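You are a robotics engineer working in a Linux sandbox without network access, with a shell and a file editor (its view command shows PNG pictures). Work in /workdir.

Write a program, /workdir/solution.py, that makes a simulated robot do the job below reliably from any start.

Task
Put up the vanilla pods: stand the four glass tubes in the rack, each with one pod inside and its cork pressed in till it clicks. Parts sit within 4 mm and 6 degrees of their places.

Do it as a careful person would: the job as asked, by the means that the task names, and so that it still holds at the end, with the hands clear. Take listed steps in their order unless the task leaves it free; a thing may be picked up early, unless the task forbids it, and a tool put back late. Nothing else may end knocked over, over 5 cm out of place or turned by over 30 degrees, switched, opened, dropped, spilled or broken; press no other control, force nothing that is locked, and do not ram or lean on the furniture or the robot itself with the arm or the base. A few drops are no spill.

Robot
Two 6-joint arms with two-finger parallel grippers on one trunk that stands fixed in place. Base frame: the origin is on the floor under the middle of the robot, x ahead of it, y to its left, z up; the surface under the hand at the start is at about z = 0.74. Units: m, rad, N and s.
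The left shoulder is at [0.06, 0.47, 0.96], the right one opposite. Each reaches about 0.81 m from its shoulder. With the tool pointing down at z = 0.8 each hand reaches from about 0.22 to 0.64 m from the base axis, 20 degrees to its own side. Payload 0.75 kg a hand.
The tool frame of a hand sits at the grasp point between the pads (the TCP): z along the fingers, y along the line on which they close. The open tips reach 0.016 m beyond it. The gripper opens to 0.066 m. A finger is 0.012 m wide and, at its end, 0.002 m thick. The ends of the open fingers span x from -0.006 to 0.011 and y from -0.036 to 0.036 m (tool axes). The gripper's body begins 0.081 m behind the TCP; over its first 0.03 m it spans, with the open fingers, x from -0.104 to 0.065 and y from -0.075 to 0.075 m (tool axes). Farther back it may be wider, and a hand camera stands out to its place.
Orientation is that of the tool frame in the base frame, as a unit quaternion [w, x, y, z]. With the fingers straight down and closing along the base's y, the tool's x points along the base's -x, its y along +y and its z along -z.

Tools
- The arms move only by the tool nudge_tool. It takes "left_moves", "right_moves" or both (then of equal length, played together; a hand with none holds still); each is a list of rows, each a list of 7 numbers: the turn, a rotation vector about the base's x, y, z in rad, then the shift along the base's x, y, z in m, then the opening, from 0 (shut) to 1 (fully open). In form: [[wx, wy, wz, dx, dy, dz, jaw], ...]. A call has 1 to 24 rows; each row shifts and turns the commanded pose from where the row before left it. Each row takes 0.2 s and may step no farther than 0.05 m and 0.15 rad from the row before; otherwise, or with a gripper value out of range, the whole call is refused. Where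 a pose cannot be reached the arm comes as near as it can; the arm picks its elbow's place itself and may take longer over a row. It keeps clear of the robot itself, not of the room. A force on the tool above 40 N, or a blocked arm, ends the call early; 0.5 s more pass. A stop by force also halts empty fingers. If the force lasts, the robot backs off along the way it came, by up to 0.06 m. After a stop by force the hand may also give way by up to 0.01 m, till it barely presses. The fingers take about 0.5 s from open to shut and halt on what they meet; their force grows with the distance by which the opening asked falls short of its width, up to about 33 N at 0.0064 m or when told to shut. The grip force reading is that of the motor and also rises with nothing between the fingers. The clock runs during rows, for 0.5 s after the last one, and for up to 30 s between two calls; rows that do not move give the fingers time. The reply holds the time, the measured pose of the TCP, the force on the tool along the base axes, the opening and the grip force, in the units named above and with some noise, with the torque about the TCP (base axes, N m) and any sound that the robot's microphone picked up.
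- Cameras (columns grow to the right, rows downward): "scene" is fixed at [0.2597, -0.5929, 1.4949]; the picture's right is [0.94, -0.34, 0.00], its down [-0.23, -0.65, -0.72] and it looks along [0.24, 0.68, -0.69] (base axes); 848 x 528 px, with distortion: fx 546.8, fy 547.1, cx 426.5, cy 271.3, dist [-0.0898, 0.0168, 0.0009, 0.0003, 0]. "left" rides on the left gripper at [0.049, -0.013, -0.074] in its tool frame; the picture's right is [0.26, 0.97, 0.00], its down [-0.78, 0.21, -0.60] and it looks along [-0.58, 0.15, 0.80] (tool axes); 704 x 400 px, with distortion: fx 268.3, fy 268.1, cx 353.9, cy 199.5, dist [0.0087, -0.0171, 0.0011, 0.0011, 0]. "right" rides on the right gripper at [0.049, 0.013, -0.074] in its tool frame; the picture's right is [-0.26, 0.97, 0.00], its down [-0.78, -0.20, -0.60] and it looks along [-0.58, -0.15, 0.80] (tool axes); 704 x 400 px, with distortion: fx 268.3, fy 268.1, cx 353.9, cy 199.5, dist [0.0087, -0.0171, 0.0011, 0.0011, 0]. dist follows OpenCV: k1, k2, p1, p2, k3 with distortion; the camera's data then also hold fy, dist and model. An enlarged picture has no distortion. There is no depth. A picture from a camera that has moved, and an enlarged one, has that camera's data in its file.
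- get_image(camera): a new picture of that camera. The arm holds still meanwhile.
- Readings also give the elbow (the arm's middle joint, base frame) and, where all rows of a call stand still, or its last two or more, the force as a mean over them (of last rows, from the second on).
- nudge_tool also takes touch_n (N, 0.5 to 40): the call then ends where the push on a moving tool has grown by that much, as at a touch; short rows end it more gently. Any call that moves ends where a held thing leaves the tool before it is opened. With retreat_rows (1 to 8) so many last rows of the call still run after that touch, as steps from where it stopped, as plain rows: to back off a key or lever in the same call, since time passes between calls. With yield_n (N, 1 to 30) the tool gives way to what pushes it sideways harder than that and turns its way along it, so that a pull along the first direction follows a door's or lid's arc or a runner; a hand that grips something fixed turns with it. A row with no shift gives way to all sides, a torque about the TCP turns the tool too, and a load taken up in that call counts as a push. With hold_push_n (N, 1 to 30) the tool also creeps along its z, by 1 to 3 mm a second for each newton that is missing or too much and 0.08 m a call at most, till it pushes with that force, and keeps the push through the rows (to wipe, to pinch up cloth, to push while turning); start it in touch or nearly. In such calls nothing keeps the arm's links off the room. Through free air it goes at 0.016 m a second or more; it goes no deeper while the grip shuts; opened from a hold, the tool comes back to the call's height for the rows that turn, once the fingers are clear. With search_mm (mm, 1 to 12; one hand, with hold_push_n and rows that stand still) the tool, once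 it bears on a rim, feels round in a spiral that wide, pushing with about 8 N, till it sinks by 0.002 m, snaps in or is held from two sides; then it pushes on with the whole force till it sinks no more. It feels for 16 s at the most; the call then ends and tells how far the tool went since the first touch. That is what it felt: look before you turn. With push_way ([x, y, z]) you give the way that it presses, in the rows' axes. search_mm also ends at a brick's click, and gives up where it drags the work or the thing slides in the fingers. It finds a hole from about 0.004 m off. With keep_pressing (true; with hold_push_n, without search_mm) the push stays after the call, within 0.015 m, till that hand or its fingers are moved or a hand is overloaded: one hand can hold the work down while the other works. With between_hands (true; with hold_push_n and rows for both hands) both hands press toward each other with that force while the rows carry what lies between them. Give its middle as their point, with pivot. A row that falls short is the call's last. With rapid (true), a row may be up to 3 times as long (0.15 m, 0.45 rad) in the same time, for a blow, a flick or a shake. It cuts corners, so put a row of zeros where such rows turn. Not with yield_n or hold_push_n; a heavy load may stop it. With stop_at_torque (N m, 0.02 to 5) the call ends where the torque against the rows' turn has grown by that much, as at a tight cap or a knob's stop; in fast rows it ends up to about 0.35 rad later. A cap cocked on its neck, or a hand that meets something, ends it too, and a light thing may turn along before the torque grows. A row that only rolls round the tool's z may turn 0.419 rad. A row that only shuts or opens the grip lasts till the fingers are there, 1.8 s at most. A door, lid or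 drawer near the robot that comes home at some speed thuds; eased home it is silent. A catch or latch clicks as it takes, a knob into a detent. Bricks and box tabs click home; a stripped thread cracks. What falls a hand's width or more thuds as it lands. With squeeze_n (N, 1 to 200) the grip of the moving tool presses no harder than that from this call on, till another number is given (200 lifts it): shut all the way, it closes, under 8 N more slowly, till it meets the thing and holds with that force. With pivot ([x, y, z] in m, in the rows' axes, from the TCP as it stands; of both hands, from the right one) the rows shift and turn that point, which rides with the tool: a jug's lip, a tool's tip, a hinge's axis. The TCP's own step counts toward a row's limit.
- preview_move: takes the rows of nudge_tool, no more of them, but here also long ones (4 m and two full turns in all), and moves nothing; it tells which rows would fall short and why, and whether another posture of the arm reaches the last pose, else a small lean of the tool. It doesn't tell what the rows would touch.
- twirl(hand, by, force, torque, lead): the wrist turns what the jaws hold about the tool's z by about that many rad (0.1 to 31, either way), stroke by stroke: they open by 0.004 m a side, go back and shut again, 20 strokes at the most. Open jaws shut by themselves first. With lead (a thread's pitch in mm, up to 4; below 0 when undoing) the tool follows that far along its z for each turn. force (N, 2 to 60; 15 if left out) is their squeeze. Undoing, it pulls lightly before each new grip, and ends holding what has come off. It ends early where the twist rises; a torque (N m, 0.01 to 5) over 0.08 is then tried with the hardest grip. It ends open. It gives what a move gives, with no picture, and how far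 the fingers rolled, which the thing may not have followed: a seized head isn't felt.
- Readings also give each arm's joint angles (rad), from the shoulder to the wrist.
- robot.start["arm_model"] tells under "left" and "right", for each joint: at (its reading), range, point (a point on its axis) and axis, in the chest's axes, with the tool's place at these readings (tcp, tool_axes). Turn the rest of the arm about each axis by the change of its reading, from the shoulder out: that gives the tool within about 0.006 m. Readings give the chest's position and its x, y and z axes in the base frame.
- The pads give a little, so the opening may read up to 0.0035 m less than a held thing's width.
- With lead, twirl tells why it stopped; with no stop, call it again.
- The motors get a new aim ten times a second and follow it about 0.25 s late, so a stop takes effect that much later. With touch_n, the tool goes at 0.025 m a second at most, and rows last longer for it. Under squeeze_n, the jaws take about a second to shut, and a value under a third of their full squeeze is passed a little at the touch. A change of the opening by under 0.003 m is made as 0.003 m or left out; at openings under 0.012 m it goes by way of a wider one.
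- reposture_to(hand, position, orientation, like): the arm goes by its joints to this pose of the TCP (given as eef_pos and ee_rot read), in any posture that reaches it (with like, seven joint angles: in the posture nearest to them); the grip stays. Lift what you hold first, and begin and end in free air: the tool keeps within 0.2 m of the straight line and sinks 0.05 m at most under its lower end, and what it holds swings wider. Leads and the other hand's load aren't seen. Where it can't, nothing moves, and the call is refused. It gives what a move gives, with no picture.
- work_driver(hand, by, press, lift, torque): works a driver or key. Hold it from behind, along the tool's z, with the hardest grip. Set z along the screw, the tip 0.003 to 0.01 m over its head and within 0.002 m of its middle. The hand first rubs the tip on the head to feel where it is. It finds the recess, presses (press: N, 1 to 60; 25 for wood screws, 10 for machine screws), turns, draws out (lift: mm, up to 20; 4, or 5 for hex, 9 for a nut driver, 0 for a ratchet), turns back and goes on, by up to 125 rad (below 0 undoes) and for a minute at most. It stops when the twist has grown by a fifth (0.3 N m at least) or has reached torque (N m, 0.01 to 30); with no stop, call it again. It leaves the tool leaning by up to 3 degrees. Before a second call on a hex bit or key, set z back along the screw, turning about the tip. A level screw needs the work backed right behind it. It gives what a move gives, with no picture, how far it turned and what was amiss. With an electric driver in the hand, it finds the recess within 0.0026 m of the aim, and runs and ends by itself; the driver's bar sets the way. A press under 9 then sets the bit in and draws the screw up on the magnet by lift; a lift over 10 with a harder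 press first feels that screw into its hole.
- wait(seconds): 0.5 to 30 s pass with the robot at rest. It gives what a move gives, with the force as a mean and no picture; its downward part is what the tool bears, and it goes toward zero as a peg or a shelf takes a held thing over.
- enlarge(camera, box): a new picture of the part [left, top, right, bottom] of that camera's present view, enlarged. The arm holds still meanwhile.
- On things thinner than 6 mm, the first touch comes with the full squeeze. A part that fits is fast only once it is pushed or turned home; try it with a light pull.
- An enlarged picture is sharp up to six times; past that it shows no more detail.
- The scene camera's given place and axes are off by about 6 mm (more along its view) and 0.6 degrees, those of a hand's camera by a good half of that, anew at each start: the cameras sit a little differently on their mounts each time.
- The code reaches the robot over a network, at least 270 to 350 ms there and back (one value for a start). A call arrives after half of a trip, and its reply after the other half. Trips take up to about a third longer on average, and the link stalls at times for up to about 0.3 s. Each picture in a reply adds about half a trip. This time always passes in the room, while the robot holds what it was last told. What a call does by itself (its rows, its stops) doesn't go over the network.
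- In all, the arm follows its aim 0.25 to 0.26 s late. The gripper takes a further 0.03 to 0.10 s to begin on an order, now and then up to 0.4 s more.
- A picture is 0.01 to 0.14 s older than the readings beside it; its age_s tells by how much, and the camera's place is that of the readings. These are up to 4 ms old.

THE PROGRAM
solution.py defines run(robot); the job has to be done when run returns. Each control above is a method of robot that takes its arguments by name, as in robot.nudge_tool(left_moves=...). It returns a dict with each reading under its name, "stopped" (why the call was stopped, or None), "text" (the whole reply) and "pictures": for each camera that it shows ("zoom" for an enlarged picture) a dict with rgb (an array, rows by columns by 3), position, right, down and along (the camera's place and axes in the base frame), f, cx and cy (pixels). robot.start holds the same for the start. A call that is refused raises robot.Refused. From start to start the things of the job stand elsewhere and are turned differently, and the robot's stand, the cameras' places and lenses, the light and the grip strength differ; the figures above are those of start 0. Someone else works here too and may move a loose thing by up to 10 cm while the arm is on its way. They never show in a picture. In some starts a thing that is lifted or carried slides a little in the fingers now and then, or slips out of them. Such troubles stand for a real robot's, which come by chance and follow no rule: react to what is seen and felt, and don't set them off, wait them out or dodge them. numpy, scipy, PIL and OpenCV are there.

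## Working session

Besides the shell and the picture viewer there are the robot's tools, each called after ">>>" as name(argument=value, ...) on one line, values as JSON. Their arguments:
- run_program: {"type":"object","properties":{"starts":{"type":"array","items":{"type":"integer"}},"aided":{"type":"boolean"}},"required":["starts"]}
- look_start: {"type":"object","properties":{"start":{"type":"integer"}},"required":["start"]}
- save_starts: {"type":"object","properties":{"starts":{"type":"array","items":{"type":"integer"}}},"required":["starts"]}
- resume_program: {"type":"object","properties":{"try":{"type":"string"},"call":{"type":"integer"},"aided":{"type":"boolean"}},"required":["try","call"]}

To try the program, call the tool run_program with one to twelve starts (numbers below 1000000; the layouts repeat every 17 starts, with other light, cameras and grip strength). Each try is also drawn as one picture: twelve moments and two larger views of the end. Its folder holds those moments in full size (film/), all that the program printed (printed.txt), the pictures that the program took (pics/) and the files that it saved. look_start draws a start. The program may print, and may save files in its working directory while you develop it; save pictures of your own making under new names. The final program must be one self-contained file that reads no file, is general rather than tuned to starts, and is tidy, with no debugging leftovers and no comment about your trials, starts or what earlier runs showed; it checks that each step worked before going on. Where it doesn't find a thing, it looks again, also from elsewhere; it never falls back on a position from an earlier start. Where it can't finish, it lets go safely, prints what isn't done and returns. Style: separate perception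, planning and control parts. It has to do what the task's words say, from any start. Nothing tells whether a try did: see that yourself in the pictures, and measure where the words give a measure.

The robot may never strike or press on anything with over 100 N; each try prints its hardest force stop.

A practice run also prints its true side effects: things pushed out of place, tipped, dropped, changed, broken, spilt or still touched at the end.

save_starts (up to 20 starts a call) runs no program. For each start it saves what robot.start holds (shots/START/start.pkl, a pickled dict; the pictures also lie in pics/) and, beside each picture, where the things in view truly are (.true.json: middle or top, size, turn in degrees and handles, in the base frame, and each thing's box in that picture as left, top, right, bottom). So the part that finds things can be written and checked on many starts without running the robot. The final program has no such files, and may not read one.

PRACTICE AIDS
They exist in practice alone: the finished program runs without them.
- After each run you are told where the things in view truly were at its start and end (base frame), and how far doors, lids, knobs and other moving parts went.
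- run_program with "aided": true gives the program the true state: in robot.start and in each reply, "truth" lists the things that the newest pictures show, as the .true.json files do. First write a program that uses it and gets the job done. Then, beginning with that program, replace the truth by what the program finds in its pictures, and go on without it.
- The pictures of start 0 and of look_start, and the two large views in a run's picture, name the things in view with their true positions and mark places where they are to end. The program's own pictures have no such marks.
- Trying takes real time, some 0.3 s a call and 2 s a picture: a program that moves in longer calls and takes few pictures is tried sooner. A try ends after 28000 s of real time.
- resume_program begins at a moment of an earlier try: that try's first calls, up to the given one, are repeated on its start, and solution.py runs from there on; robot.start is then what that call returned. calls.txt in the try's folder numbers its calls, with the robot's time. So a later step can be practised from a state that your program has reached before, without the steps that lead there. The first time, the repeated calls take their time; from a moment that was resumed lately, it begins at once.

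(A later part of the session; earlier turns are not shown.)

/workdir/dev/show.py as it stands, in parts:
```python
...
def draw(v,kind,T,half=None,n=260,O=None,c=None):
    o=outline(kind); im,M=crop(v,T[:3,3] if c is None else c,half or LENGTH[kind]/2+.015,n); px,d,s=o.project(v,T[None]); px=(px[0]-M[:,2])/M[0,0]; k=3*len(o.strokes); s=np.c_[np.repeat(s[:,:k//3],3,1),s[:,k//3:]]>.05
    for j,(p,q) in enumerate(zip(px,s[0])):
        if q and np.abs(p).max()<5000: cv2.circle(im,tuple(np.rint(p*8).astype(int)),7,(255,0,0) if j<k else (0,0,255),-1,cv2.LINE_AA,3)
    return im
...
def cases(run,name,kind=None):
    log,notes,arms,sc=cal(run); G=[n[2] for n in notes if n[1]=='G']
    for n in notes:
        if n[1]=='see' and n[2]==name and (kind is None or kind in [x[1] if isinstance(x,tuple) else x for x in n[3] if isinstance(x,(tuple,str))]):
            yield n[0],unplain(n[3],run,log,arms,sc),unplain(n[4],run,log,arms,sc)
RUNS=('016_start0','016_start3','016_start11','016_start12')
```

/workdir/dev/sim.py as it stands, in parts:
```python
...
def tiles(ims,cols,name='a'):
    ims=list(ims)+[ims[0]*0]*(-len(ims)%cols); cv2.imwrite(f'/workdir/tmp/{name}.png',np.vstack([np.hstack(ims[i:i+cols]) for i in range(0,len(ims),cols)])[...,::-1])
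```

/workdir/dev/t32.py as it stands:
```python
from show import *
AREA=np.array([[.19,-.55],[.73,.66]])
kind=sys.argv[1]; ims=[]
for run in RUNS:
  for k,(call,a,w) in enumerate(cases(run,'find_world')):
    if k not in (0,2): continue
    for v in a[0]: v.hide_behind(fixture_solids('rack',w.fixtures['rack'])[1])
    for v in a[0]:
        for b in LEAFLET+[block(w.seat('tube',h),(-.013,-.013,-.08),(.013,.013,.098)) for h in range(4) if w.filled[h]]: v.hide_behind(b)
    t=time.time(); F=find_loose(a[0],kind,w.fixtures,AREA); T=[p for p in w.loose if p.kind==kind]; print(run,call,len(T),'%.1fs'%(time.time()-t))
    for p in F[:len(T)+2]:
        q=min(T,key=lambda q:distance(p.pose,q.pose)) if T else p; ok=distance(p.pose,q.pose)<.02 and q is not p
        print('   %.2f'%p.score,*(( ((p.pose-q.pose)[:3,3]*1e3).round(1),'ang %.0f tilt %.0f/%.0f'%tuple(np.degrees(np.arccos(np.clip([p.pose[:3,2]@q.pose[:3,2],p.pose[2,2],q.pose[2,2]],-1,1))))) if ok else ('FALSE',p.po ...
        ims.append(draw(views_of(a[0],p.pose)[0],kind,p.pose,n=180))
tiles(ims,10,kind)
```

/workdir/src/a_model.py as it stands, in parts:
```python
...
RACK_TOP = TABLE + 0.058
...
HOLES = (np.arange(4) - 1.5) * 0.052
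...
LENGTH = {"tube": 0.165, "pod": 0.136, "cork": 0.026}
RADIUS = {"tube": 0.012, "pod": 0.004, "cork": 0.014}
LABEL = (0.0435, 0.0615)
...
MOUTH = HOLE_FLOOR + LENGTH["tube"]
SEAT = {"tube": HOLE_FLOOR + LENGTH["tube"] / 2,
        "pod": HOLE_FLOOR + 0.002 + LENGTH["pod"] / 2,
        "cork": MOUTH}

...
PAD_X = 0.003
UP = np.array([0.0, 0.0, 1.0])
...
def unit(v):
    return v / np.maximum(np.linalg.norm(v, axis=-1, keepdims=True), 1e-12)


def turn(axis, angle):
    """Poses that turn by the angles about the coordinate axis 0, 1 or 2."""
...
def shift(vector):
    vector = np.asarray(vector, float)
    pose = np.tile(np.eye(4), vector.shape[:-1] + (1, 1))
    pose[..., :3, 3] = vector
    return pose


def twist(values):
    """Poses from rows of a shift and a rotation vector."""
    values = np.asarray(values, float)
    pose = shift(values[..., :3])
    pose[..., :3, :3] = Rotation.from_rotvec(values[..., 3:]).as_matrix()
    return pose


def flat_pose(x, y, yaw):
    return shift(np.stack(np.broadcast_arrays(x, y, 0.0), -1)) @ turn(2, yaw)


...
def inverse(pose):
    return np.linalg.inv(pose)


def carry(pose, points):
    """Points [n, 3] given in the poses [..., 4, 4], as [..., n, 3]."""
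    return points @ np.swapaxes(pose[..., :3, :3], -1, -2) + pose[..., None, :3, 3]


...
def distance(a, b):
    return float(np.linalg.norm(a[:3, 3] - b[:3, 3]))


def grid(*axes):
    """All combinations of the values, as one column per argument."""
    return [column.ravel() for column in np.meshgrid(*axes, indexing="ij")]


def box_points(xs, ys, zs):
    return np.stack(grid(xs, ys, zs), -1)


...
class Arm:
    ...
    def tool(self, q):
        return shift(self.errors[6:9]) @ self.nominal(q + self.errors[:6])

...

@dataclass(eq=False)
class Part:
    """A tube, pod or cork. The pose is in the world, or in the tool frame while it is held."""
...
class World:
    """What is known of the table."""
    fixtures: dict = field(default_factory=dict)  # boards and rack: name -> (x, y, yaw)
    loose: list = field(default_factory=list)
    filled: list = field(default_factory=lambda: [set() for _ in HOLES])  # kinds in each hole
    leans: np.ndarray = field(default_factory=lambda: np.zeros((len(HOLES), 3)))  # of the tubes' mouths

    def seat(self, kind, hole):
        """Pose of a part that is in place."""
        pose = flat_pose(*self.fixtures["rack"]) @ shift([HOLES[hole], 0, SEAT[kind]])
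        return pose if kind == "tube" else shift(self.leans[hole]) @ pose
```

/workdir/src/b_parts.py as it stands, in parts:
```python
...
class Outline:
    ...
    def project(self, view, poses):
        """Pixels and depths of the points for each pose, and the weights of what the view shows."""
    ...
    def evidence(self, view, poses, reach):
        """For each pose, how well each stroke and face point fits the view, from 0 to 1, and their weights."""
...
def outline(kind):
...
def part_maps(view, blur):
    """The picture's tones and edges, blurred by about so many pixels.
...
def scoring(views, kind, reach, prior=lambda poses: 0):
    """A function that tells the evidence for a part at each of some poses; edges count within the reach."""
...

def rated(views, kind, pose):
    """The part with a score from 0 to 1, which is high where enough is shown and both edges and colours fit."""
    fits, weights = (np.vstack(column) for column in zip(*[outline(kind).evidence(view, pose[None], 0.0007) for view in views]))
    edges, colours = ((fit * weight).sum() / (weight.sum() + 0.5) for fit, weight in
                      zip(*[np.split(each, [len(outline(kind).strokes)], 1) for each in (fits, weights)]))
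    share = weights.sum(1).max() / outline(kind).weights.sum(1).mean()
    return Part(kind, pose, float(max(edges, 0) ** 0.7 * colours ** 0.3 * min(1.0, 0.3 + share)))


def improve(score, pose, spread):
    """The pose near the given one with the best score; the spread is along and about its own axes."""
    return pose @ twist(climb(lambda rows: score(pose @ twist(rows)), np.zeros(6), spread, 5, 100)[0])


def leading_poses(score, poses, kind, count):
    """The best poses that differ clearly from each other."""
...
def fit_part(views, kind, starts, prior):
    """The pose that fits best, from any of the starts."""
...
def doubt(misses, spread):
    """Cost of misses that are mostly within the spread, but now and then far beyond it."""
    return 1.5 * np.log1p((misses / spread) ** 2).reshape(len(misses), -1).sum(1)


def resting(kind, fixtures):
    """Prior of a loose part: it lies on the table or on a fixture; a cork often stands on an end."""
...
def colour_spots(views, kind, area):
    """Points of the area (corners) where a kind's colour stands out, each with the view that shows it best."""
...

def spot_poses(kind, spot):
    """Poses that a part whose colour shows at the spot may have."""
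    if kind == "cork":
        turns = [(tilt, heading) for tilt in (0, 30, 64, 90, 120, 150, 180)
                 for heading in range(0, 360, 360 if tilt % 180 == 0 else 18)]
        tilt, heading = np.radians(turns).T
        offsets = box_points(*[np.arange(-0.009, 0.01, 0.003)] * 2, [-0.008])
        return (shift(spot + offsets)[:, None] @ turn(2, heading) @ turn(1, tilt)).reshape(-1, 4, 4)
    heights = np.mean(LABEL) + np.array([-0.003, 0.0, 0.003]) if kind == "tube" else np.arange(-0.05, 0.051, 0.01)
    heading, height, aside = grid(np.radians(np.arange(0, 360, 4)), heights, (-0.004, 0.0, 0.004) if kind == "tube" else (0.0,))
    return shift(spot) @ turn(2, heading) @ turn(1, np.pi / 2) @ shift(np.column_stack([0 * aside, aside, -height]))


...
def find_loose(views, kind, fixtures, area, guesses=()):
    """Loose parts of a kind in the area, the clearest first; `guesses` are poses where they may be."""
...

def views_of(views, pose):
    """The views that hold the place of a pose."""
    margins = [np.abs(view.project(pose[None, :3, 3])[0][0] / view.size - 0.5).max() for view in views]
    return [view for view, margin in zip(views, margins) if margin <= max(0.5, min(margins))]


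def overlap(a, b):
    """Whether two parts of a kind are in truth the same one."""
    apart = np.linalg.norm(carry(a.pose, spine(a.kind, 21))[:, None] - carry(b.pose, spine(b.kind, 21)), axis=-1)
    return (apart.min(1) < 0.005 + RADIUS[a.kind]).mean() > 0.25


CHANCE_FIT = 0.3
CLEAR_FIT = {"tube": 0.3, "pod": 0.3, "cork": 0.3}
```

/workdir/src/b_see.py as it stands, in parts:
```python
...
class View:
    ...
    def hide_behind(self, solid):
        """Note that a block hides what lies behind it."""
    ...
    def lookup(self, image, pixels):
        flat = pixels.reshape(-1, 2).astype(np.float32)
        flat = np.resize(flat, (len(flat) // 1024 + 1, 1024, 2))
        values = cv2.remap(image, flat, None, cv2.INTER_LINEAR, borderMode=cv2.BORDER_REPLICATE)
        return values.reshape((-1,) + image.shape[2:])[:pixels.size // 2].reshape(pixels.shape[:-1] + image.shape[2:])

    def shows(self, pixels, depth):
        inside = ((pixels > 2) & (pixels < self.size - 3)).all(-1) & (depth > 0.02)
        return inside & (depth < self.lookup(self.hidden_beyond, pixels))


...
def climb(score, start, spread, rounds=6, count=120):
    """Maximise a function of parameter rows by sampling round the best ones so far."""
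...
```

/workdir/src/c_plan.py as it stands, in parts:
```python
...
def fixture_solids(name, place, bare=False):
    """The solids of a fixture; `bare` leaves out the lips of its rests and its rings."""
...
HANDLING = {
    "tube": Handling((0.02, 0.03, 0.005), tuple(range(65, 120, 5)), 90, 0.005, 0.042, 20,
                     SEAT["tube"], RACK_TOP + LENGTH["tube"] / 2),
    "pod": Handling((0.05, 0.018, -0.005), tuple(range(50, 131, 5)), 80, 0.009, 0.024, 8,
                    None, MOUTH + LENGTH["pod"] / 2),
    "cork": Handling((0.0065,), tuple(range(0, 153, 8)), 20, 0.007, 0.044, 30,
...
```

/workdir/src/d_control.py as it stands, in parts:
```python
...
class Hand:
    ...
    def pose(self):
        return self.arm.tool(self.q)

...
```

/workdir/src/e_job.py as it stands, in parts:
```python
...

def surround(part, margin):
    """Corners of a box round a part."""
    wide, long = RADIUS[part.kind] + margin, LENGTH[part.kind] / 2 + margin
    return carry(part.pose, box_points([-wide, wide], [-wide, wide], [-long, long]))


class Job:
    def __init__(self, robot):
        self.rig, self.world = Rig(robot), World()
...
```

```bash
cd /workdir/dev; python - <<'E'
s=open('../src/b_parts.py').read()
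a=s.index('def rated('); b=s.index('def improve')
s=s[:a]+'''def rated(views, kind, pose):
    """The part with a score from 0 to 1, which is high where enough is shown and edges and colours fit all round."""
    model = outline(kind)
    fits, weights = (np.vstack(column) for column in zip(*[model.evidence(view, pose[None], 0.0007) for view in views]))
    edges, colours = ((np.sqrt(np.clip(fit, 0, 1)) * weight).sum() / (weight.sum() + 0.5)
                      for fit, weight in zip(*[np.split(each, [len(model.strokes)], 1) for each in (fits, weights)]))
    share = weights.sum(1).max() / model.weights.sum(1).mean()
    return Part(kind, pose, float(edges ** 2 * colours ** 0.7 * min(1.0, 0.4 + share)))


'''+s[b:]
s=s.replace('''CHANCE_FIT = 0.3
CLEAR_FIT = {"tube": 0.3, "pod": 0.3, "cork": 0.3}
''','''def refit_loose(views, part, fixtures):
    """A loose part as seen anew near where it was, or None."""
    parts = find_loose(views, part.kind, fixtures, surround(part, 0.03), [part.pose])
    return next((each for each in parts if distance(each.pose, part.pose) < 0.025), None)


def refit_held(views, held, tool):
    """A held part as it truly sits in the fingers, where it may have slid and turned; or None."""
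    kind, centre = held.kind, np.array([PAD_X, 0, HANDLING[held.kind].depth])
    gripped = carry(inverse(held.pose), centre[None])[0, 2] * UP

    def prior(poses):
        in_hand = inverse(tool) @ poses
        off = carry(in_hand, gripped[None])[:, 0]
        slid = off - carry(held.pose, gripped[None])
        turned = np.linalg.norm(in_hand[:, :3, 2] - held.pose[:3, 2], axis=1)
        return -doubt(np.column_stack([off[:, 1] / 0.0015, in_hand[:, 1, 2] / 0.03,
                                       np.linalg.norm(slid, axis=1) / 0.005, turned / 0.08]), 1)

    angles = np.arange(-180, 180, 10) if kind == "cork" else np.arange(-40, 41, 2)
    angle, along, across = grid(np.radians(angles), np.arange(-0.12, 0.13, 0.02) * max(LENGTH[kind], 0.07),
                                np.arange(-0.006, 0.007, 0.002))
    poses = tool @ shift(centre) @ turn(1, angle) @ shift(-centre) @ held.pose
    poses[:, :3, 3] += along[:, None] * poses[:, :3, 2] + across[:, None] * np.cross(tool[:3, 1], poses[:, :3, 2])
    starts = [tool @ held.pose, *leading_poses(scoring(views, kind, 0.0012, prior), poses, kind, 3)]
    part = rated(views, kind, fit_part(views, kind, starts, prior))
    return Part(kind, inverse(tool) @ part.pose, part.score) if part.score > FAINT_FIT else None


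def fit_seated(views, kind, seat):
    """A tube or cork that stands upright at its seat or a little beside it."""
    def prior(poses):
        return -0.5 * (((poses[:, :3, 3] - seat[:3, 3]) / [0.003, 0.003, 0.002]) ** 2).sum(1)

    place = np.zeros(3)
    for reach, spread in ((0.001, 0.002), (0.0006, 0.0007)):
        score = scoring(views, kind, reach, prior)
        place = climb(lambda rows: score(shift(rows) @ seat), place, [spread] * 3, 4, 80)[0]
    return rated(views, kind, shift(place) @ seat)


def pod_shadow(view, seat):
    """How much darker than beside it the darkest line down a standing tube is; None if too little is shown."""
    way = view.pose[:3, 3] - seat[:3, 3]
    across = unit(np.cross(UP, way))
    low, high = grid(*[np.arange(-0.008, 0.0081, 0.001)] * 2)
    share = np.linspace(0, 1, 16)
    aside = (np.outer(low, 1 - share) + np.outer(high, share))[..., None] + [-0.005, -0.0012, 0.0012, 0.005]
    heights = RACK_TOP + 0.008 + 0.066 * share - seat[2, 3]
    pixels, depth = view.project(seat[:3, 3] + aside[..., None] * across + heights[:, None, None] * UP)
    shown = view.shows(pixels, depth).all((0, 2))
    if shown.sum() < 10 or abs(unit(way)[2]) > 0.75:
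        return None
    light = view.lookup(part_maps(view, 0.0006 * view.focal / depth.mean())[0], pixels)[:, shown, :, 0]
    darker = np.minimum(light[..., 0], light[..., 3]) - np.maximum(light[..., 1], light[..., 2])
    return float(np.median(darker, 1).max())


CHANCE_FIT = 0.3
FAINT_FIT = 0.1
CLEAR_FIT = {"tube": 0.2, "pod": 0.2, "cork": 0.2}
''')
open('../src/b_parts.py','w').write(s)
s=open('../src/a_model.py').read()
s=s.replace('"cork": MOUTH}','"cork": MOUTH + 0.0015}')
s=s.replace('''    leans: np.ndarray = field(default_factory=lambda: np.zeros((len(HOLES), 3)))  # of the tubes' mouths
''','''    shifts: np.ndarray = field(default_factory=lambda: np.zeros((len(HOLES), 3)))  # of the tubes in their holes
''')
s=s.replace('''        pose = flat_pose(*self.fixtures["rack"]) @ shift([HOLES[hole], 0, SEAT[kind]])
        return pose if kind == "tube" else shift(self.leans[hole]) @ pose''','''        return shift(self.shifts[hole]) @ flat_pose(*self.fixtures["rack"]) @ shift([HOLES[hole], 0, SEAT[kind]])''')
s=s.replace('''@dataclass
class World''','''def surround(part, margin):
    """Corners of a box round a part."""
    wide, long = RADIUS[part.kind] + margin, LENGTH[part.kind] / 2 + margin
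    return carry(part.pose, box_points([-wide, wide], [-wide, wide], [-long, long]))


@dataclass
class World''')
open('../src/a_model.py','w').write(s)
E
cat > t34.py <<'E'
from show import *
kind=sys.argv[1]; ims=[]
for run in RUNS:
  for k,(call,a,r) in enumerate(cases(run,'refit_part',kind)):
    if r is None: continue
    views,part,w=a; t=time.time()
    for v in views: v.hide_behind(fixture_solids('rack',w.fixtures['rack'])[1])
    out=[]
    for off in ((0,0,0),(.003,.007,-.009),(-.008,.002,.012)):
        p=refit_loose(views,Part(kind,shift(off)@r.pose@(turn(0,np.pi) if off[2]>0 else np.eye(4))),w.fixtures)
        out.append('None' if p is None else '%.2f %s %3.0f'%(p.score,((p.pose-r.pose)[:3,3]*1e3).round(1),np.degrees(np.arccos(min(1,p.pose[:3,2]@r.pose[:3,2])))))
    print(run[4:],call,*[o.ljust(28) for o in out],'%.1fs'%((time.time()-t)/3))
    if p: ims.append(draw(views[-1],kind,p.pose,n=260))
tiles(ims,7,kind)
E
(python t34.py tube > ../tmp/o1; python t34.py pod >> ../tmp/o1) & python t34.py cork; wait; cat ../tmp/o1
```

```text
start3 394 0.61 [-1.  -0.3  0.6]   2    0.64 [-0.5 -0.4  0.3]   3    0.61 [-1.  -0.3  0.7]   1    1.4s
start11 381 0.57 [ 1.  -0.7 -0.1]   3    0.57 [ 1.1 -0.7 -0.1]   2    0.57 [ 1.  -0.7 -0.1]   3    2.6s
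start11 438 0.39 [-0.8  1.2  3.6]  94    0.39 [-0.8  1.2  3.5]  94    0.63 [-0.5  0.8  1.1] 123    0.6s
start11 458 0.57 [0.2 0.7 0.4]  59       0.58 [0.1 0.8 0.4]  59       0.57 [0.2 0.7 0.4]  59       0.8s
start12 338 0.64 [-0.7  0.5 -0. ]   3    0.64 [-0.7  0.5  0.1]   3    0.64 [-0.7  0.5 -0.1]   3    2.3s
start12 373 0.51 [-0.3 -0.2  0.3]   2    0.51 [-0.2 -0.2  0.3]   2    0.51 [-0.3 -0.2  0.3]   2    3.1s
start12 404 0.25 [ 1.2 -2.6  0.4]  95    0.48 [-0.2  0.  -0.7] 180    0.25 [ 1.2 -2.6  0.4]  95    2.0s
start0 100 0.54 [-0.  -0.   0.1]   0    0.54 [-0.  0.  0.]   0       0.54 [-0.   0.   0.1]   0    1.7s
start3 134 0.59 [ 1.7  0.4 -2.2]   0    0.59 [ 1.8  0.2 -2.1]   0    0.59 [ 1.7  0.4 -2.2]   0    1.4s
start3 165 0.57 [ 1.9  0.1 -1.4]   1    0.57 [ 1.9  0.1 -1.4]   1    0.57 [ 1.9  0.1 -1.4]   1    1.7s
start3 195 0.58 [ 1.  -0.4 -0.9]   1    0.58 [ 1.  -0.5 -0.8]   1    0.58 [ 1.  -0.4 -0.9]   1    2.0s
start3 223 0.60 [ 0.1 -0.2 -0.6]   0    0.60 [ 0.  -0.3 -0.5]   0    0.60 [ 0.1 -0.2 -0.5]   0    2.2s
start11 101 0.41 [ 0.4  0.5 -0.6]   0    0.41 [ 0.5  0.6 -0.7]   0    0.41 [ 0.4  0.5 -0.7]   0    1.4s
start11 128 0.50 [ 0.5  0.8 -1.3]   1    0.50 [ 0.5  0.9 -1.3]   1    0.50 [ 0.4  0.7 -1.2]   1    1.0s
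start11 162 0.53 [ 1.1  1.1 -1. ]   1    0.53 [ 1.2  1.2 -1.1]   1    0.53 [ 1.1  1.1 -1. ]   1    1.7s
start11 188 0.53 [ 0.3 -0.1 -0.4]   0    0.53 [ 0.3 -0.1 -0.4]   0    0.53 [ 0.3 -0.1 -0.4]   0    1.4s
start12 97 0.61 [0.  0.8 0.2]   0       0.61 [0.1 0.8 0.3]   0       0.61 [0.  0.8 0.2]   0       1.9s
start12 134 0.56 [ 0.6 -0.3  0. ]   1    0.56 [ 0.6 -0.3  0.1]   1    0.56 [ 0.5 -0.3 -0. ]   1    1.4s
start12 167 0.56 [-0.4  0.1  0. ]   1    0.56 [-0.4  0.1  0. ]   0    0.56 [-0.4  0.1  0. ]   1    2.8s
start12 191 0.55 [0.3 0.  0.2]   1       0.55 [0.3 0.  0.2]   0       0.55 [0.3 0.  0.2]   1       2.7s
start3 257 0.87 [-0.6 -1.1  0.3]   2    0.87 [-0.3 -1.1  0.2]   1    0.87 [-0.6 -1.1  0.3]   2    1.9s
start3 291 0.81 [ 0.3 -1.2  0.3]   1    0.81 [ 0.2 -1.2  0.1]   2    0.81 [ 0.3 -1.2  0.3]   1    1.8s
start3 325 0.80 [-0.9 -1.7  0.7]   1    0.80 [-0.5 -1.8  1. ]   2    0.80 [-0.9 -1.7  0.7]   1    1.3s
start3 360 0.79 [ 0.1 -1.4  0.2]   1    0.79 [ 0.1 -1.4  0.1]   1    0.79 [ 0.1 -1.4  0.2]   1    1.2s
start11 220 0.62 [ 0.1 -1.1  0.1]   0    0.49 [ 0.2 -0.8 -0.1] 179    0.62 [ 0.4 -1.1 -0.3]   0    1.9s
start11 264 0.64 [ 0.5 -1.3  0.1]   0    0.64 [ 0.3 -1.3  0.2]   0    0.64 [ 0.5 -1.3  0.1]   0    1.9s
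start11 302 0.61 [ 0.3 -1.4  0.2]   0    0.58 [ 0.8 -0.9 -0.1]   1    0.60 [ 0.1 -1.7  0.3]   0    1.8s
start11 344 0.56 [ 0.1 -1.   0.4]   1    0.56 [ 0.2 -1.   0.4]   1    0.56 [ 0.4 -1.2  0.6]   0    1.0s
start12 221 0.83 [-1.  -1.  -0.1]   1    0.83 [-1. -1.  0.]   1       0.83 [-1.  -1.  -0.1]   1    1.4s
start12 250 0.82 [-1.2 -0.4  0.2]   1    0.84 [-1.1 -0.4  0.5]   1    0.82 [-1.2 -0.4  0.2]   1    2.0s
start12 281 0.83 [ 0.1 -0.8 -0. ]   1    0.83 [ 0.  -0.8  0. ]   1    0.83 [ 0.1 -0.8 -0. ]   1    1.3s
start12 308 0.78 [-0.5 -0.8 -0.6]   1    0.77 [-0.4 -1.  -0.1]   0    0.77 [-0.4 -1.  -0.3]   0    1.6s
```

```bash
cd /workdir/dev; python - <<'E'
s=open('../src/b_parts.py').read()
a=s.index('def spot_poses('); b=s.index('def views_of')
s=s[:a]+'''def cork_poses(middles):
    """Corks turned every way, at each of the points."""
    tilt, heading = np.radians([(tilt, heading) for tilt in (0, 30, 64, 90, 120, 150, 180)
                                for heading in range(0, 360, 15 if tilt % 180 else 360)]).T
    return (shift(middles)[:, None] @ turn(2, heading) @ turn(1, tilt)).reshape(-1, 4, 4)


def spot_poses(kind, spot):
    """Poses that a part whose colour shows at the spot may have."""
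    if kind == "cork":
        return cork_poses(spot + box_points(*[np.arange(-0.008, 0.009, 0.004)] * 2, [-0.006]))
    near = np.array([-0.0035, 0.0, 0.0035])
    heights, asides = (np.mean(LABEL) + near, near) if kind == "tube" else (np.arange(-0.05, 0.051, 0.01), [0.0])
    heading, height, aside = grid(np.radians(np.arange(0, 360, 4)), heights, asides)
    return shift(spot) @ turn(2, heading) @ turn(1, np.pi / 2) @ shift(np.column_stack([0 * aside, aside, -height]))


def look_alikes(kind, pose, eye):
    """Poses that look much the same from the eye: nearer or farther, and pitched."""
    ray = unit(pose[:3, 3] - eye)
    depth, pitch = grid(np.arange(-0.06, 0.031, 0.002), [0.0] if kind == "cork" else np.radians(np.arange(-36, 37, 3)))
    poses = twist(np.outer(pitch, np.r_[0, 0, 0, unit(np.cross(ray, pose[:3, 2]))])) @ pose
    poses[:, :3, 3] = pose[:3, 3] + np.outer(depth, ray)
    return poses


def fit_loose(views, kind, pose, prior):
    """The loose part near a pose, whichever way round it lies."""
    views = views_of(views, pose)
    if kind == "cork":
        poses = cork_poses(pose[:3, 3] + box_points(*[(-0.004, 0.0, 0.004)] * 3))
        others = leading_poses(scoring(views, kind, 0.0013, prior), poses, kind, 5)
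    else:
        others = [pose @ turn(0, np.pi)]
    return rated(views, kind, fit_part(views, kind, [pose, *others], prior))


def find_loose(views, kind, fixtures, area, guesses=()):
    """Loose parts of a kind in the area, the clearest first; `guesses` are poses where they may be."""
    prior, rough = resting(kind, fixtures), []
    for spot, view in colour_spots(views, kind, area):
        poses = spot_poses(kind, spot)
        values = scoring([view], kind, 0.0016)(poses)
        rough.append((values.max(), poses[values.argmax()], view))
    starts = list(guesses)
    for _, pose, view in sorted(rough, key=lambda entry: -entry[0])[:5 if guesses else 10]:
        spread = [0.0015, 0.0015, 0.005 if kind == "pod" else 0.002] + [0.004 / LENGTH[kind]] * 2 + [0.5]
        poses = look_alikes(kind, improve(scoring([view], kind, 0.001), pose, spread), view.pose[:3, 3])
        starts.append(poses[scoring(views_of(views, pose), kind, 0.001, prior)(poses).argmax()])
    found = []
    for part in sorted((fit_loose(views, kind, pose, prior) for pose in starts), key=lambda part: -part.score):
        if part.score > CLEAR_FIT[kind] and not any(overlap(part, other) for other in found):
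            found.append(part)
    return found


'''+s[b:]
open('../src/b_parts.py','w').write(s)
E
(python t32.py tube > ../tmp/o1; python t32.py pod >> ../tmp/o1;  python t34.py cork >> ../tmp/o1) & python t32.py cork > ../tmp/o2; wait; cat ../tmp/o2 ../tmp/o1 | awk '/^016/{printf "\n%s %s %s %s:",$1,$2,$3,$4;next} /^start/{print;next} /FALSE/{printf " F%s",$1;next} {printf " %s(%s)",$1,$(NF-2)}'
```

```text
016_start0 65 4 14.5s: 0.64(1) 0.54(0) 0.50(2) 0.47(1) F0.36 F0.28
016_start3 64 4 11.6s: 0.60(2) 0.56(2) 0.56(1) 0.54(1) F0.21
016_start3 131 4 15.5s: 0.60(2) 0.56(1) 0.55(2) 0.54(0) F0.21
016_start11 65 4 16.9s: 0.59(1) 0.58(1) 0.55(0) 0.42(128) F0.34 F0.29
016_start11 434 3 14.9s: 0.58(1) 0.56(1) 0.37(122) F0.32 F0.30
016_start12 63 4 16.3s: 0.65(2) 0.64(2) 0.59(0) F0.28 0.25(30) F0.25
016_start12 419 2 15.5s: 0.59(1) 0.59(0) F0.27 F0.26
016_start0 65 4 3.3s: 0.47(0) 0.46(1) 0.45(0) 0.43(0) F0.32
016_start3 64 4 3.1s: 0.51(0) 0.51(0) 0.50(1) 0.48(0) F0.36 F0.33
016_start3 131 4 3.0s: 0.54(0) 0.51(0) 0.49(1) 0.48(0) F0.37 F0.30
016_start11 65 4 3.4s: 0.47(1) 0.46(1) 0.42(1) 0.31(1)
016_start11 434 0 3.1s: F0.28
016_start12 63 4 3.6s: 0.63(1) 0.61(1) 0.60(0) 0.59(0) F0.33 F0.28
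016_start12 419 0 2.7s:
016_start0 65 4 4.4s: 0.81(1) 0.77(1) 0.77(1) 0.76(1)
016_start3 64 4 3.7s: 0.75(1) 0.74(2) 0.73(1) 0.71(2)
016_start3 131 4 3.8s: 0.77(1) 0.73(2) 0.72(1) 0.70(2)
016_start11 65 4 4.4s: 0.61(0) 0.57(1) 0.57(1) 0.53(1) F0.41
016_start11 434 0 4.9s: F0.44 F0.31
016_start12 63 4 4.6s: 0.74(1) 0.74(1) 0.73(1) 0.72(1)
016_start12 419 0 2.4s: F0.45 F0.36start3 394 0.61 [-1.  -0.3  0.6]   2    0.61 [-0.9 -0.3  0.6]   2    0.61 [-1.  -0.3  0.6]   2    4.7s
start11 381 0.57 [ 1.  -0.7 -0.1]   3    0.57 [ 1.1 -0.7 -0.1]   2    0.57 [ 1.1 -0.7 -0.1]   3    5.9s
start11 438 0.64 [-0.5  0.7  1.4] 124    0.64 [-0.4  0.7  1.4] 124    0.64 [-0.5  0.7  1.4] 123    2.0s
start11 458 0.57 [0.2 0.7 0.5]  59       0.57 [0.3 0.7 0.6]  59       0.40 [ 3.  -2.1  2.4]  38    2.1s
start12 338 0.64 [-0.9  0.3  0.1]   4    0.64 [-0.7  0.5 -0. ]   3    0.64 [-0.9  0.3  0.1]   4    4.3s
start12 373 0.51 [-0.3 -0.2  0.3]   2    0.51 [-0.2 -0.2  0.3]   2    0.51 [-0.3 -0.2  0.2]   2    6.1s
start12 404 0.47 [-0.2 -0.  -0.7] 180    0.47 [-0.2  0.  -0.7] 180    0.47 [-0.2  0.  -0.6] 180    4.2s
```

```bash
cd /workdir; wc -l src/*.py dev/*.py; cat src/a_model.py
```

```text
   249 src/a_model.py
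   334 src/b_parts.py
   308 src/b_see.py
   440 src/c_plan.py
   197 src/d_control.py
   292 src/e_job.py
    51 dev/aid.py
    83 dev/ba.py
    89 dev/calib.py
    53 dev/design.py
    40 dev/exp1.py
    52 dev/exp2.py
    59 dev/exp3.py
    50 dev/exp4.py
    35 dev/kin.py
    26 dev/mkres.py
    25 dev/rec.py
    16 dev/res.py
    38 dev/show.py
    61 dev/sim.py
    39 dev/spy.py
    11 dev/t1.py
    11 dev/t10.py
    15 dev/t11.py
     5 dev/t12.py
     8 dev/t13.py
     9 dev/t14.py
    19 dev/t15.py
    15 dev/t16.py
     8 dev/t17.py
    12 dev/t18.py
    17 dev/t19.py
    18 dev/t2.py
    21 dev/t20.py
    28 dev/t21.py
     6 dev/t22.py
     7 dev/t23.py
    13 dev/t24.py
    24 dev/t25.py
     7 dev/t26.py
    27 dev/t27.py
    18 dev/t28.py
     6 dev/t29.py
    18 dev/t3.py
    21 dev/t30.py
     7 dev/t31.py
    15 dev/t32.py
    10 dev/t33.py
    14 dev/t34.py
    10 dev/t4.py
    22 dev/t5.py
     9 dev/t6.py
    15 dev/t7.py
     6 dev/t8.py
    17 dev/t9.py
    30 dev/truth.py
    43 dev/util.py
    17 dev/x1.py
    18 dev/x2.py
  3114 total
"""Put up the vanilla pods: tubes into the rack, a pod into each tube, a cork on top.

The program has five parts: models (shapes and kinematics), perception (pictures
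to poses), planning (poses to paths), control (paths to robot calls) and the job.
All poses are 4 x 4 matrices in one world frame, whose plane z = TABLE is the
table top. The z axis of a part points the way that is up once it is in place.
"""
import functools
import itertools
from dataclasses import dataclass, field

import cv2
import numpy as np
from scipy.spatial.transform import Rotation

# =============================================================================
# Models: dimensions, frames, kinematics
# =============================================================================

TABLE = 0.74
BOARD_TOP = TABLE + 0.008
RACK_TOP = TABLE + 0.058
BOARD_HALF = {"tube board": (0.110, 0.125), "pod board": (0.125, 0.110)}
RACK_FOOT_HALF = (0.115, 0.045)
RACK_BLOCK_HALF = (0.107, 0.030)
HOLES = (np.arange(4) - 1.5) * 0.052
HOLE_RADIUS = 0.0148
HOLE_FLOOR = TABLE + 0.0175
LENGTH = {"tube": 0.165, "pod": 0.136, "cork": 0.026}
RADIUS = {"tube": 0.012, "pod": 0.004, "cork": 0.014}
LABEL = (0.0435, 0.0615)
PLUG_RADIUS = 0.009
POD_BOW = 0.0035
POD_PROFILE = ((-0.068, -0.058, -0.045, 0.035, 0.045, 0.055, 0.068),    # heights
               (0.0013, 0.0029, 0.0033, 0.0033, 0.0023, 0.0016, 0.0013))  # radii
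MOUTH = HOLE_FLOOR + LENGTH["tube"]
SEAT = {"tube": HOLE_FLOOR + LENGTH["tube"] / 2,
        "pod": HOLE_FLOOR + 0.002 + LENGTH["pod"] / 2,
        "cork": MOUTH + 0.0015}

SIDES = {"left": -1, "right": 1}
UPPER_ARM, FOREARM, HAND_LENGTH = np.hypot(0.3, 0.06), 0.3, 0.1995
ELBOW_BEND = np.arctan2(0.06, 0.3)
# Used joint ranges: they keep off the stops, the stretched elbow and the straight wrist.
JOINT_LOW = np.array([-1.9, -1.6, 0.48, -2.88, 0.30, -2.88])
JOINT_HIGH = np.array([1.9, 1.16, 2.90, 2.88, 2.05, 2.88])
FULL_OPENING = 0.066
PAD_X = 0.003
UP = np.array([0.0, 0.0, 1.0])
SPINS = np.radians(np.arange(0, 360, 7.5))


def unit(v):
    return v / np.maximum(np.linalg.norm(v, axis=-1, keepdims=True), 1e-12)


def turn(axis, angle):
    """Poses that turn by the angles about the coordinate axis 0, 1 or 2."""
    angle = np.asarray(angle, float)
    pose = np.tile(np.eye(4), angle.shape + (1, 1))
    i, j = (axis + 1) % 3, (axis + 2) % 3
    pose[..., i, i] = pose[..., j, j] = np.cos(angle)
    pose[..., j, i] = np.sin(angle)
    pose[..., i, j] = -np.sin(angle)
    return pose


def shift(vector):
    vector = np.asarray(vector, float)
    pose = np.tile(np.eye(4), vector.shape[:-1] + (1, 1))
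    pose[..., :3, 3] = vector
    return pose


def twist(values):
    """Poses from rows of a shift and a rotation vector."""
    values = np.asarray(values, float)
    pose = shift(values[..., :3])
    pose[..., :3, :3] = Rotation.from_rotvec(values[..., 3:]).as_matrix()
    return pose


def flat_pose(x, y, yaw):
    return shift(np.stack(np.broadcast_arrays(x, y, 0.0), -1)) @ turn(2, yaw)


def axis_pose(origin, axis):
    """Poses with the given z axis and a level y axis."""
    axis = unit(np.asarray(axis, float))
    return (shift(origin) @ turn(2, np.arctan2(axis[..., 1], axis[..., 0]))
            @ turn(1, np.arccos(np.clip(axis[..., 2], -1, 1))))


def inverse(pose):
    return np.linalg.inv(pose)


def carry(pose, points):
    """Points [n, 3] given in the poses [..., 4, 4], as [..., n, 3]."""
    return points @ np.swapaxes(pose[..., :3, :3], -1, -2) + pose[..., None, :3, 3]


def turn_between(a, b):
    """Rotation vector, in world axes, that takes pose a to pose b."""
    return Rotation.from_matrix(b[..., :3, :3] @ np.swapaxes(a[..., :3, :3], -1, -2)).as_rotvec()


def distance(a, b):
    return float(np.linalg.norm(a[:3, 3] - b[:3, 3]))


def grid(*axes):
    """All combinations of the values, as one column per argument."""
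    return [column.ravel() for column in np.meshgrid(*axes, indexing="ij")]


def box_points(xs, ys, zs):
    return np.stack(grid(xs, ys, zs), -1)


def spine(kind, count):
    """Points along a part's axis, from end to end."""
    return np.linspace(-0.5, 0.5, count)[:, None] * LENGTH[kind] * UP


def pod_bow(heights):
    """How far a pod's spine lies off its axis, along its y."""
    return POD_BOW * (0.5 - (2 * heights / LENGTH["pod"]) ** 2)


def finger_slice(side, opening, z):
    """Corners of a finger's cross-section at the height z of the tool frame."""
    levels = [-0.078, -0.06, -0.05, -0.04, 0.016]
    low = np.interp(z, levels, [-0.028, -0.028, -0.028, -0.025, -0.002])
    high = np.interp(z, levels, [0.022, 0.025, 0.026, 0.022, 0.008])
    thick = np.interp(z, levels, [0.026, 0.027, 0.026, 0.023, 0.002])
    return box_points([low, (low + high) / 2, high], side * (opening / 2 + np.array([0, thick])), [z])


def hand_pieces(opening):
    """The hand as point sets in the tool frame: fingers, rail, both cameras, motor."""
    levels = [0.016, 0.008, 0.0, -0.01, -0.024, -0.04, -0.052, -0.078]
    fingers = [np.vstack([finger_slice(side, opening, z) for z in levels]) for side in (-1, 1)]
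    return fingers + [
        box_points([-0.03, 0.0, 0.026], np.linspace(-0.078, 0.078, 9), [-0.078, -0.108]),
        box_points([0.035, 0.05, 0.066], [-0.024, 0.0, 0.024], [-0.076, -0.1]),
        box_points([-0.05, -0.075, -0.1, -0.122], [-0.024, 0.0, 0.024], [-0.096, -0.12, -0.145]),
        box_points([-0.032, 0.0, 0.03], [-0.025, 0.025], [-0.12, -0.15, -0.18])]


class Arm:
    """Kinematics of one arm. Joint angles are as read; poses are corrected by `errors`."""

    ERROR_SPREAD = [0.01] * 3 + [0.04] * 3 + [0.004] * 3 + [0.003] * 3 + [0.006] * 3

    def __init__(self, name):
        self.name, self.side = name, SIDES[name]
        self.shoulder = np.array([0.06, -0.47 * self.side, 0.96])
        self.errors = np.zeros(15)  # joint offsets, shift of the base, twist of the camera
        self.mount = np.eye(4)      # nominal pose of the camera in the tool frame
        self.cast = np.zeros(3)     # of the camera's colours

    def links(self, q):
        """Nominal poses of the elbow, the wrist and the tool."""
        upper = shift(self.shoulder) @ turn(2, self.side * q[..., 0]) @ turn(1, q[..., 1] + ELBOW_BEND)
        elbow = upper @ shift(UPPER_ARM * UP) @ turn(1, q[..., 2] - ELBOW_BEND)
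        wrist = elbow @ shift(FOREARM * UP) @ turn(2, self.side * q[..., 3])
        tool = wrist @ turn(1, q[..., 4]) @ turn(2, self.side * q[..., 5]) @ shift(HAND_LENGTH * UP)
        return elbow, wrist, tool

    def nominal(self, q):
        return self.links(q)[2]

    def tool(self, q):
        return shift(self.errors[6:9]) @ self.nominal(q + self.errors[:6])

    def slopes(self, q, point):
        """Jacobian of a point of the tool frame: its shift and turn for each joint."""
        now, moved = self.tool(q), self.tool(q + 1e-5 * np.eye(6))
        return 1e5 * np.hstack([(carry(moved, point[None]) - carry(now, point[None]))[:, 0],
                                turn_between(now, moved)]).T

    def camera_in_tool(self):
        return self.mount @ twist(self.errors[9:])

    def corrected(self, reported, q):
        """True pose of the hand's camera, from the reported one."""
        return self.tool(q) @ inverse(self.nominal(q)) @ reported @ twist(self.errors[9:])

    def pieces(self, q, opening):
        """The arm as convex point sets in the world."""
        tool, bones = self.tool(q), self.bones(q)
        fingers = hand_pieces(opening)
        hand = [finger[6 * k:6 * k + 12] for finger in fingers[:2] for k in range(7)] + fingers[2:]
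        ball = 0.045 * unit(box_points(*[(-1, 0, 1)] * 3))
        joints = [a + share * (b - a) for a, b in zip(bones, bones[1:]) for share in (0, 0.33, 0.67, 1)]
        return ([carry(tool, piece) for piece in hand]
                + [np.vstack([a + ball, b + ball]) for a, b in zip(joints, joints[1:])])

    def solve(self, pose):
        """Joint angles for tool poses; those out of reach come out beyond the joint ranges."""
        wrist = pose[..., :3, 3] - HAND_LENGTH * pose[..., :3, 2] - self.shoulder - self.errors[6:9]
        cosine = ((wrist ** 2).sum(-1) - UPPER_ARM ** 2 - FOREARM ** 2) / (2 * UPPER_ARM * FOREARM)
        bend = np.arccos(np.clip(cosine, -1, 1))
        yaw = np.arctan2(wrist[..., 1], wrist[..., 0])
        pitch = (np.arctan2(np.hypot(wrist[..., 0], wrist[..., 1]), wrist[..., 2])
                 - np.arctan2(FOREARM * np.sin(bend), UPPER_ARM + FOREARM * np.cos(bend)))
        rest = turn(1, -pitch - bend) @ turn(2, -yaw) @ pose
        return np.stack([self.side * yaw, pitch - ELBOW_BEND, bend + ELBOW_BEND,
                         self.side * np.arctan2(rest[..., 1, 2], rest[..., 0, 2]),
                         np.arccos(np.clip(rest[..., 2, 2], -1, 1)),
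                         self.side * np.arctan2(rest[..., 2, 1], -rest[..., 2, 0])], -1) - self.errors[:6]

    def bones(self, q):
        """Shoulder, elbow and wrist points [..., 3, 3]."""
        elbow, wrist, _ = self.links(q + self.errors[:6])
        shoulder = np.broadcast_to(self.shoulder, elbow.shape[:-2] + (3,))
        return np.stack([shoulder, elbow[..., :3, 3], wrist[..., :3, 3]], -2) + self.errors[6:9]


def joint_margin(q):
    return np.minimum(q - JOINT_LOW, JOINT_HIGH - q).min(-1)


@dataclass(eq=False)
class Part:
    """A tube, pod or cork. The pose is in the world, or in the tool frame while it is held."""
    kind: str
    pose: np.ndarray
    score: float = 0.0


def surround(part, margin):
    """Corners of a box round a part."""
    wide, long = RADIUS[part.kind] + margin, LENGTH[part.kind] / 2 + margin
    return carry(part.pose, box_points([-wide, wide], [-wide, wide], [-long, long]))


@dataclass
class World:
    """What is known of the table."""
    fixtures: dict = field(default_factory=dict)  # boards and rack: name -> (x, y, yaw)
    loose: list = field(default_factory=list)
    filled: list = field(default_factory=lambda: [set() for _ in HOLES])  # kinds in each hole
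    shifts: np.ndarray = field(default_factory=lambda: np.zeros((len(HOLES), 3)))  # of the tubes in their holes

    def seat(self, kind, hole):
        """Pose of a part that is in place."""
        return shift(self.shifts[hole]) @ flat_pose(*self.fixtures["rack"]) @ shift([HOLES[hole], 0, SEAT[kind]])
```

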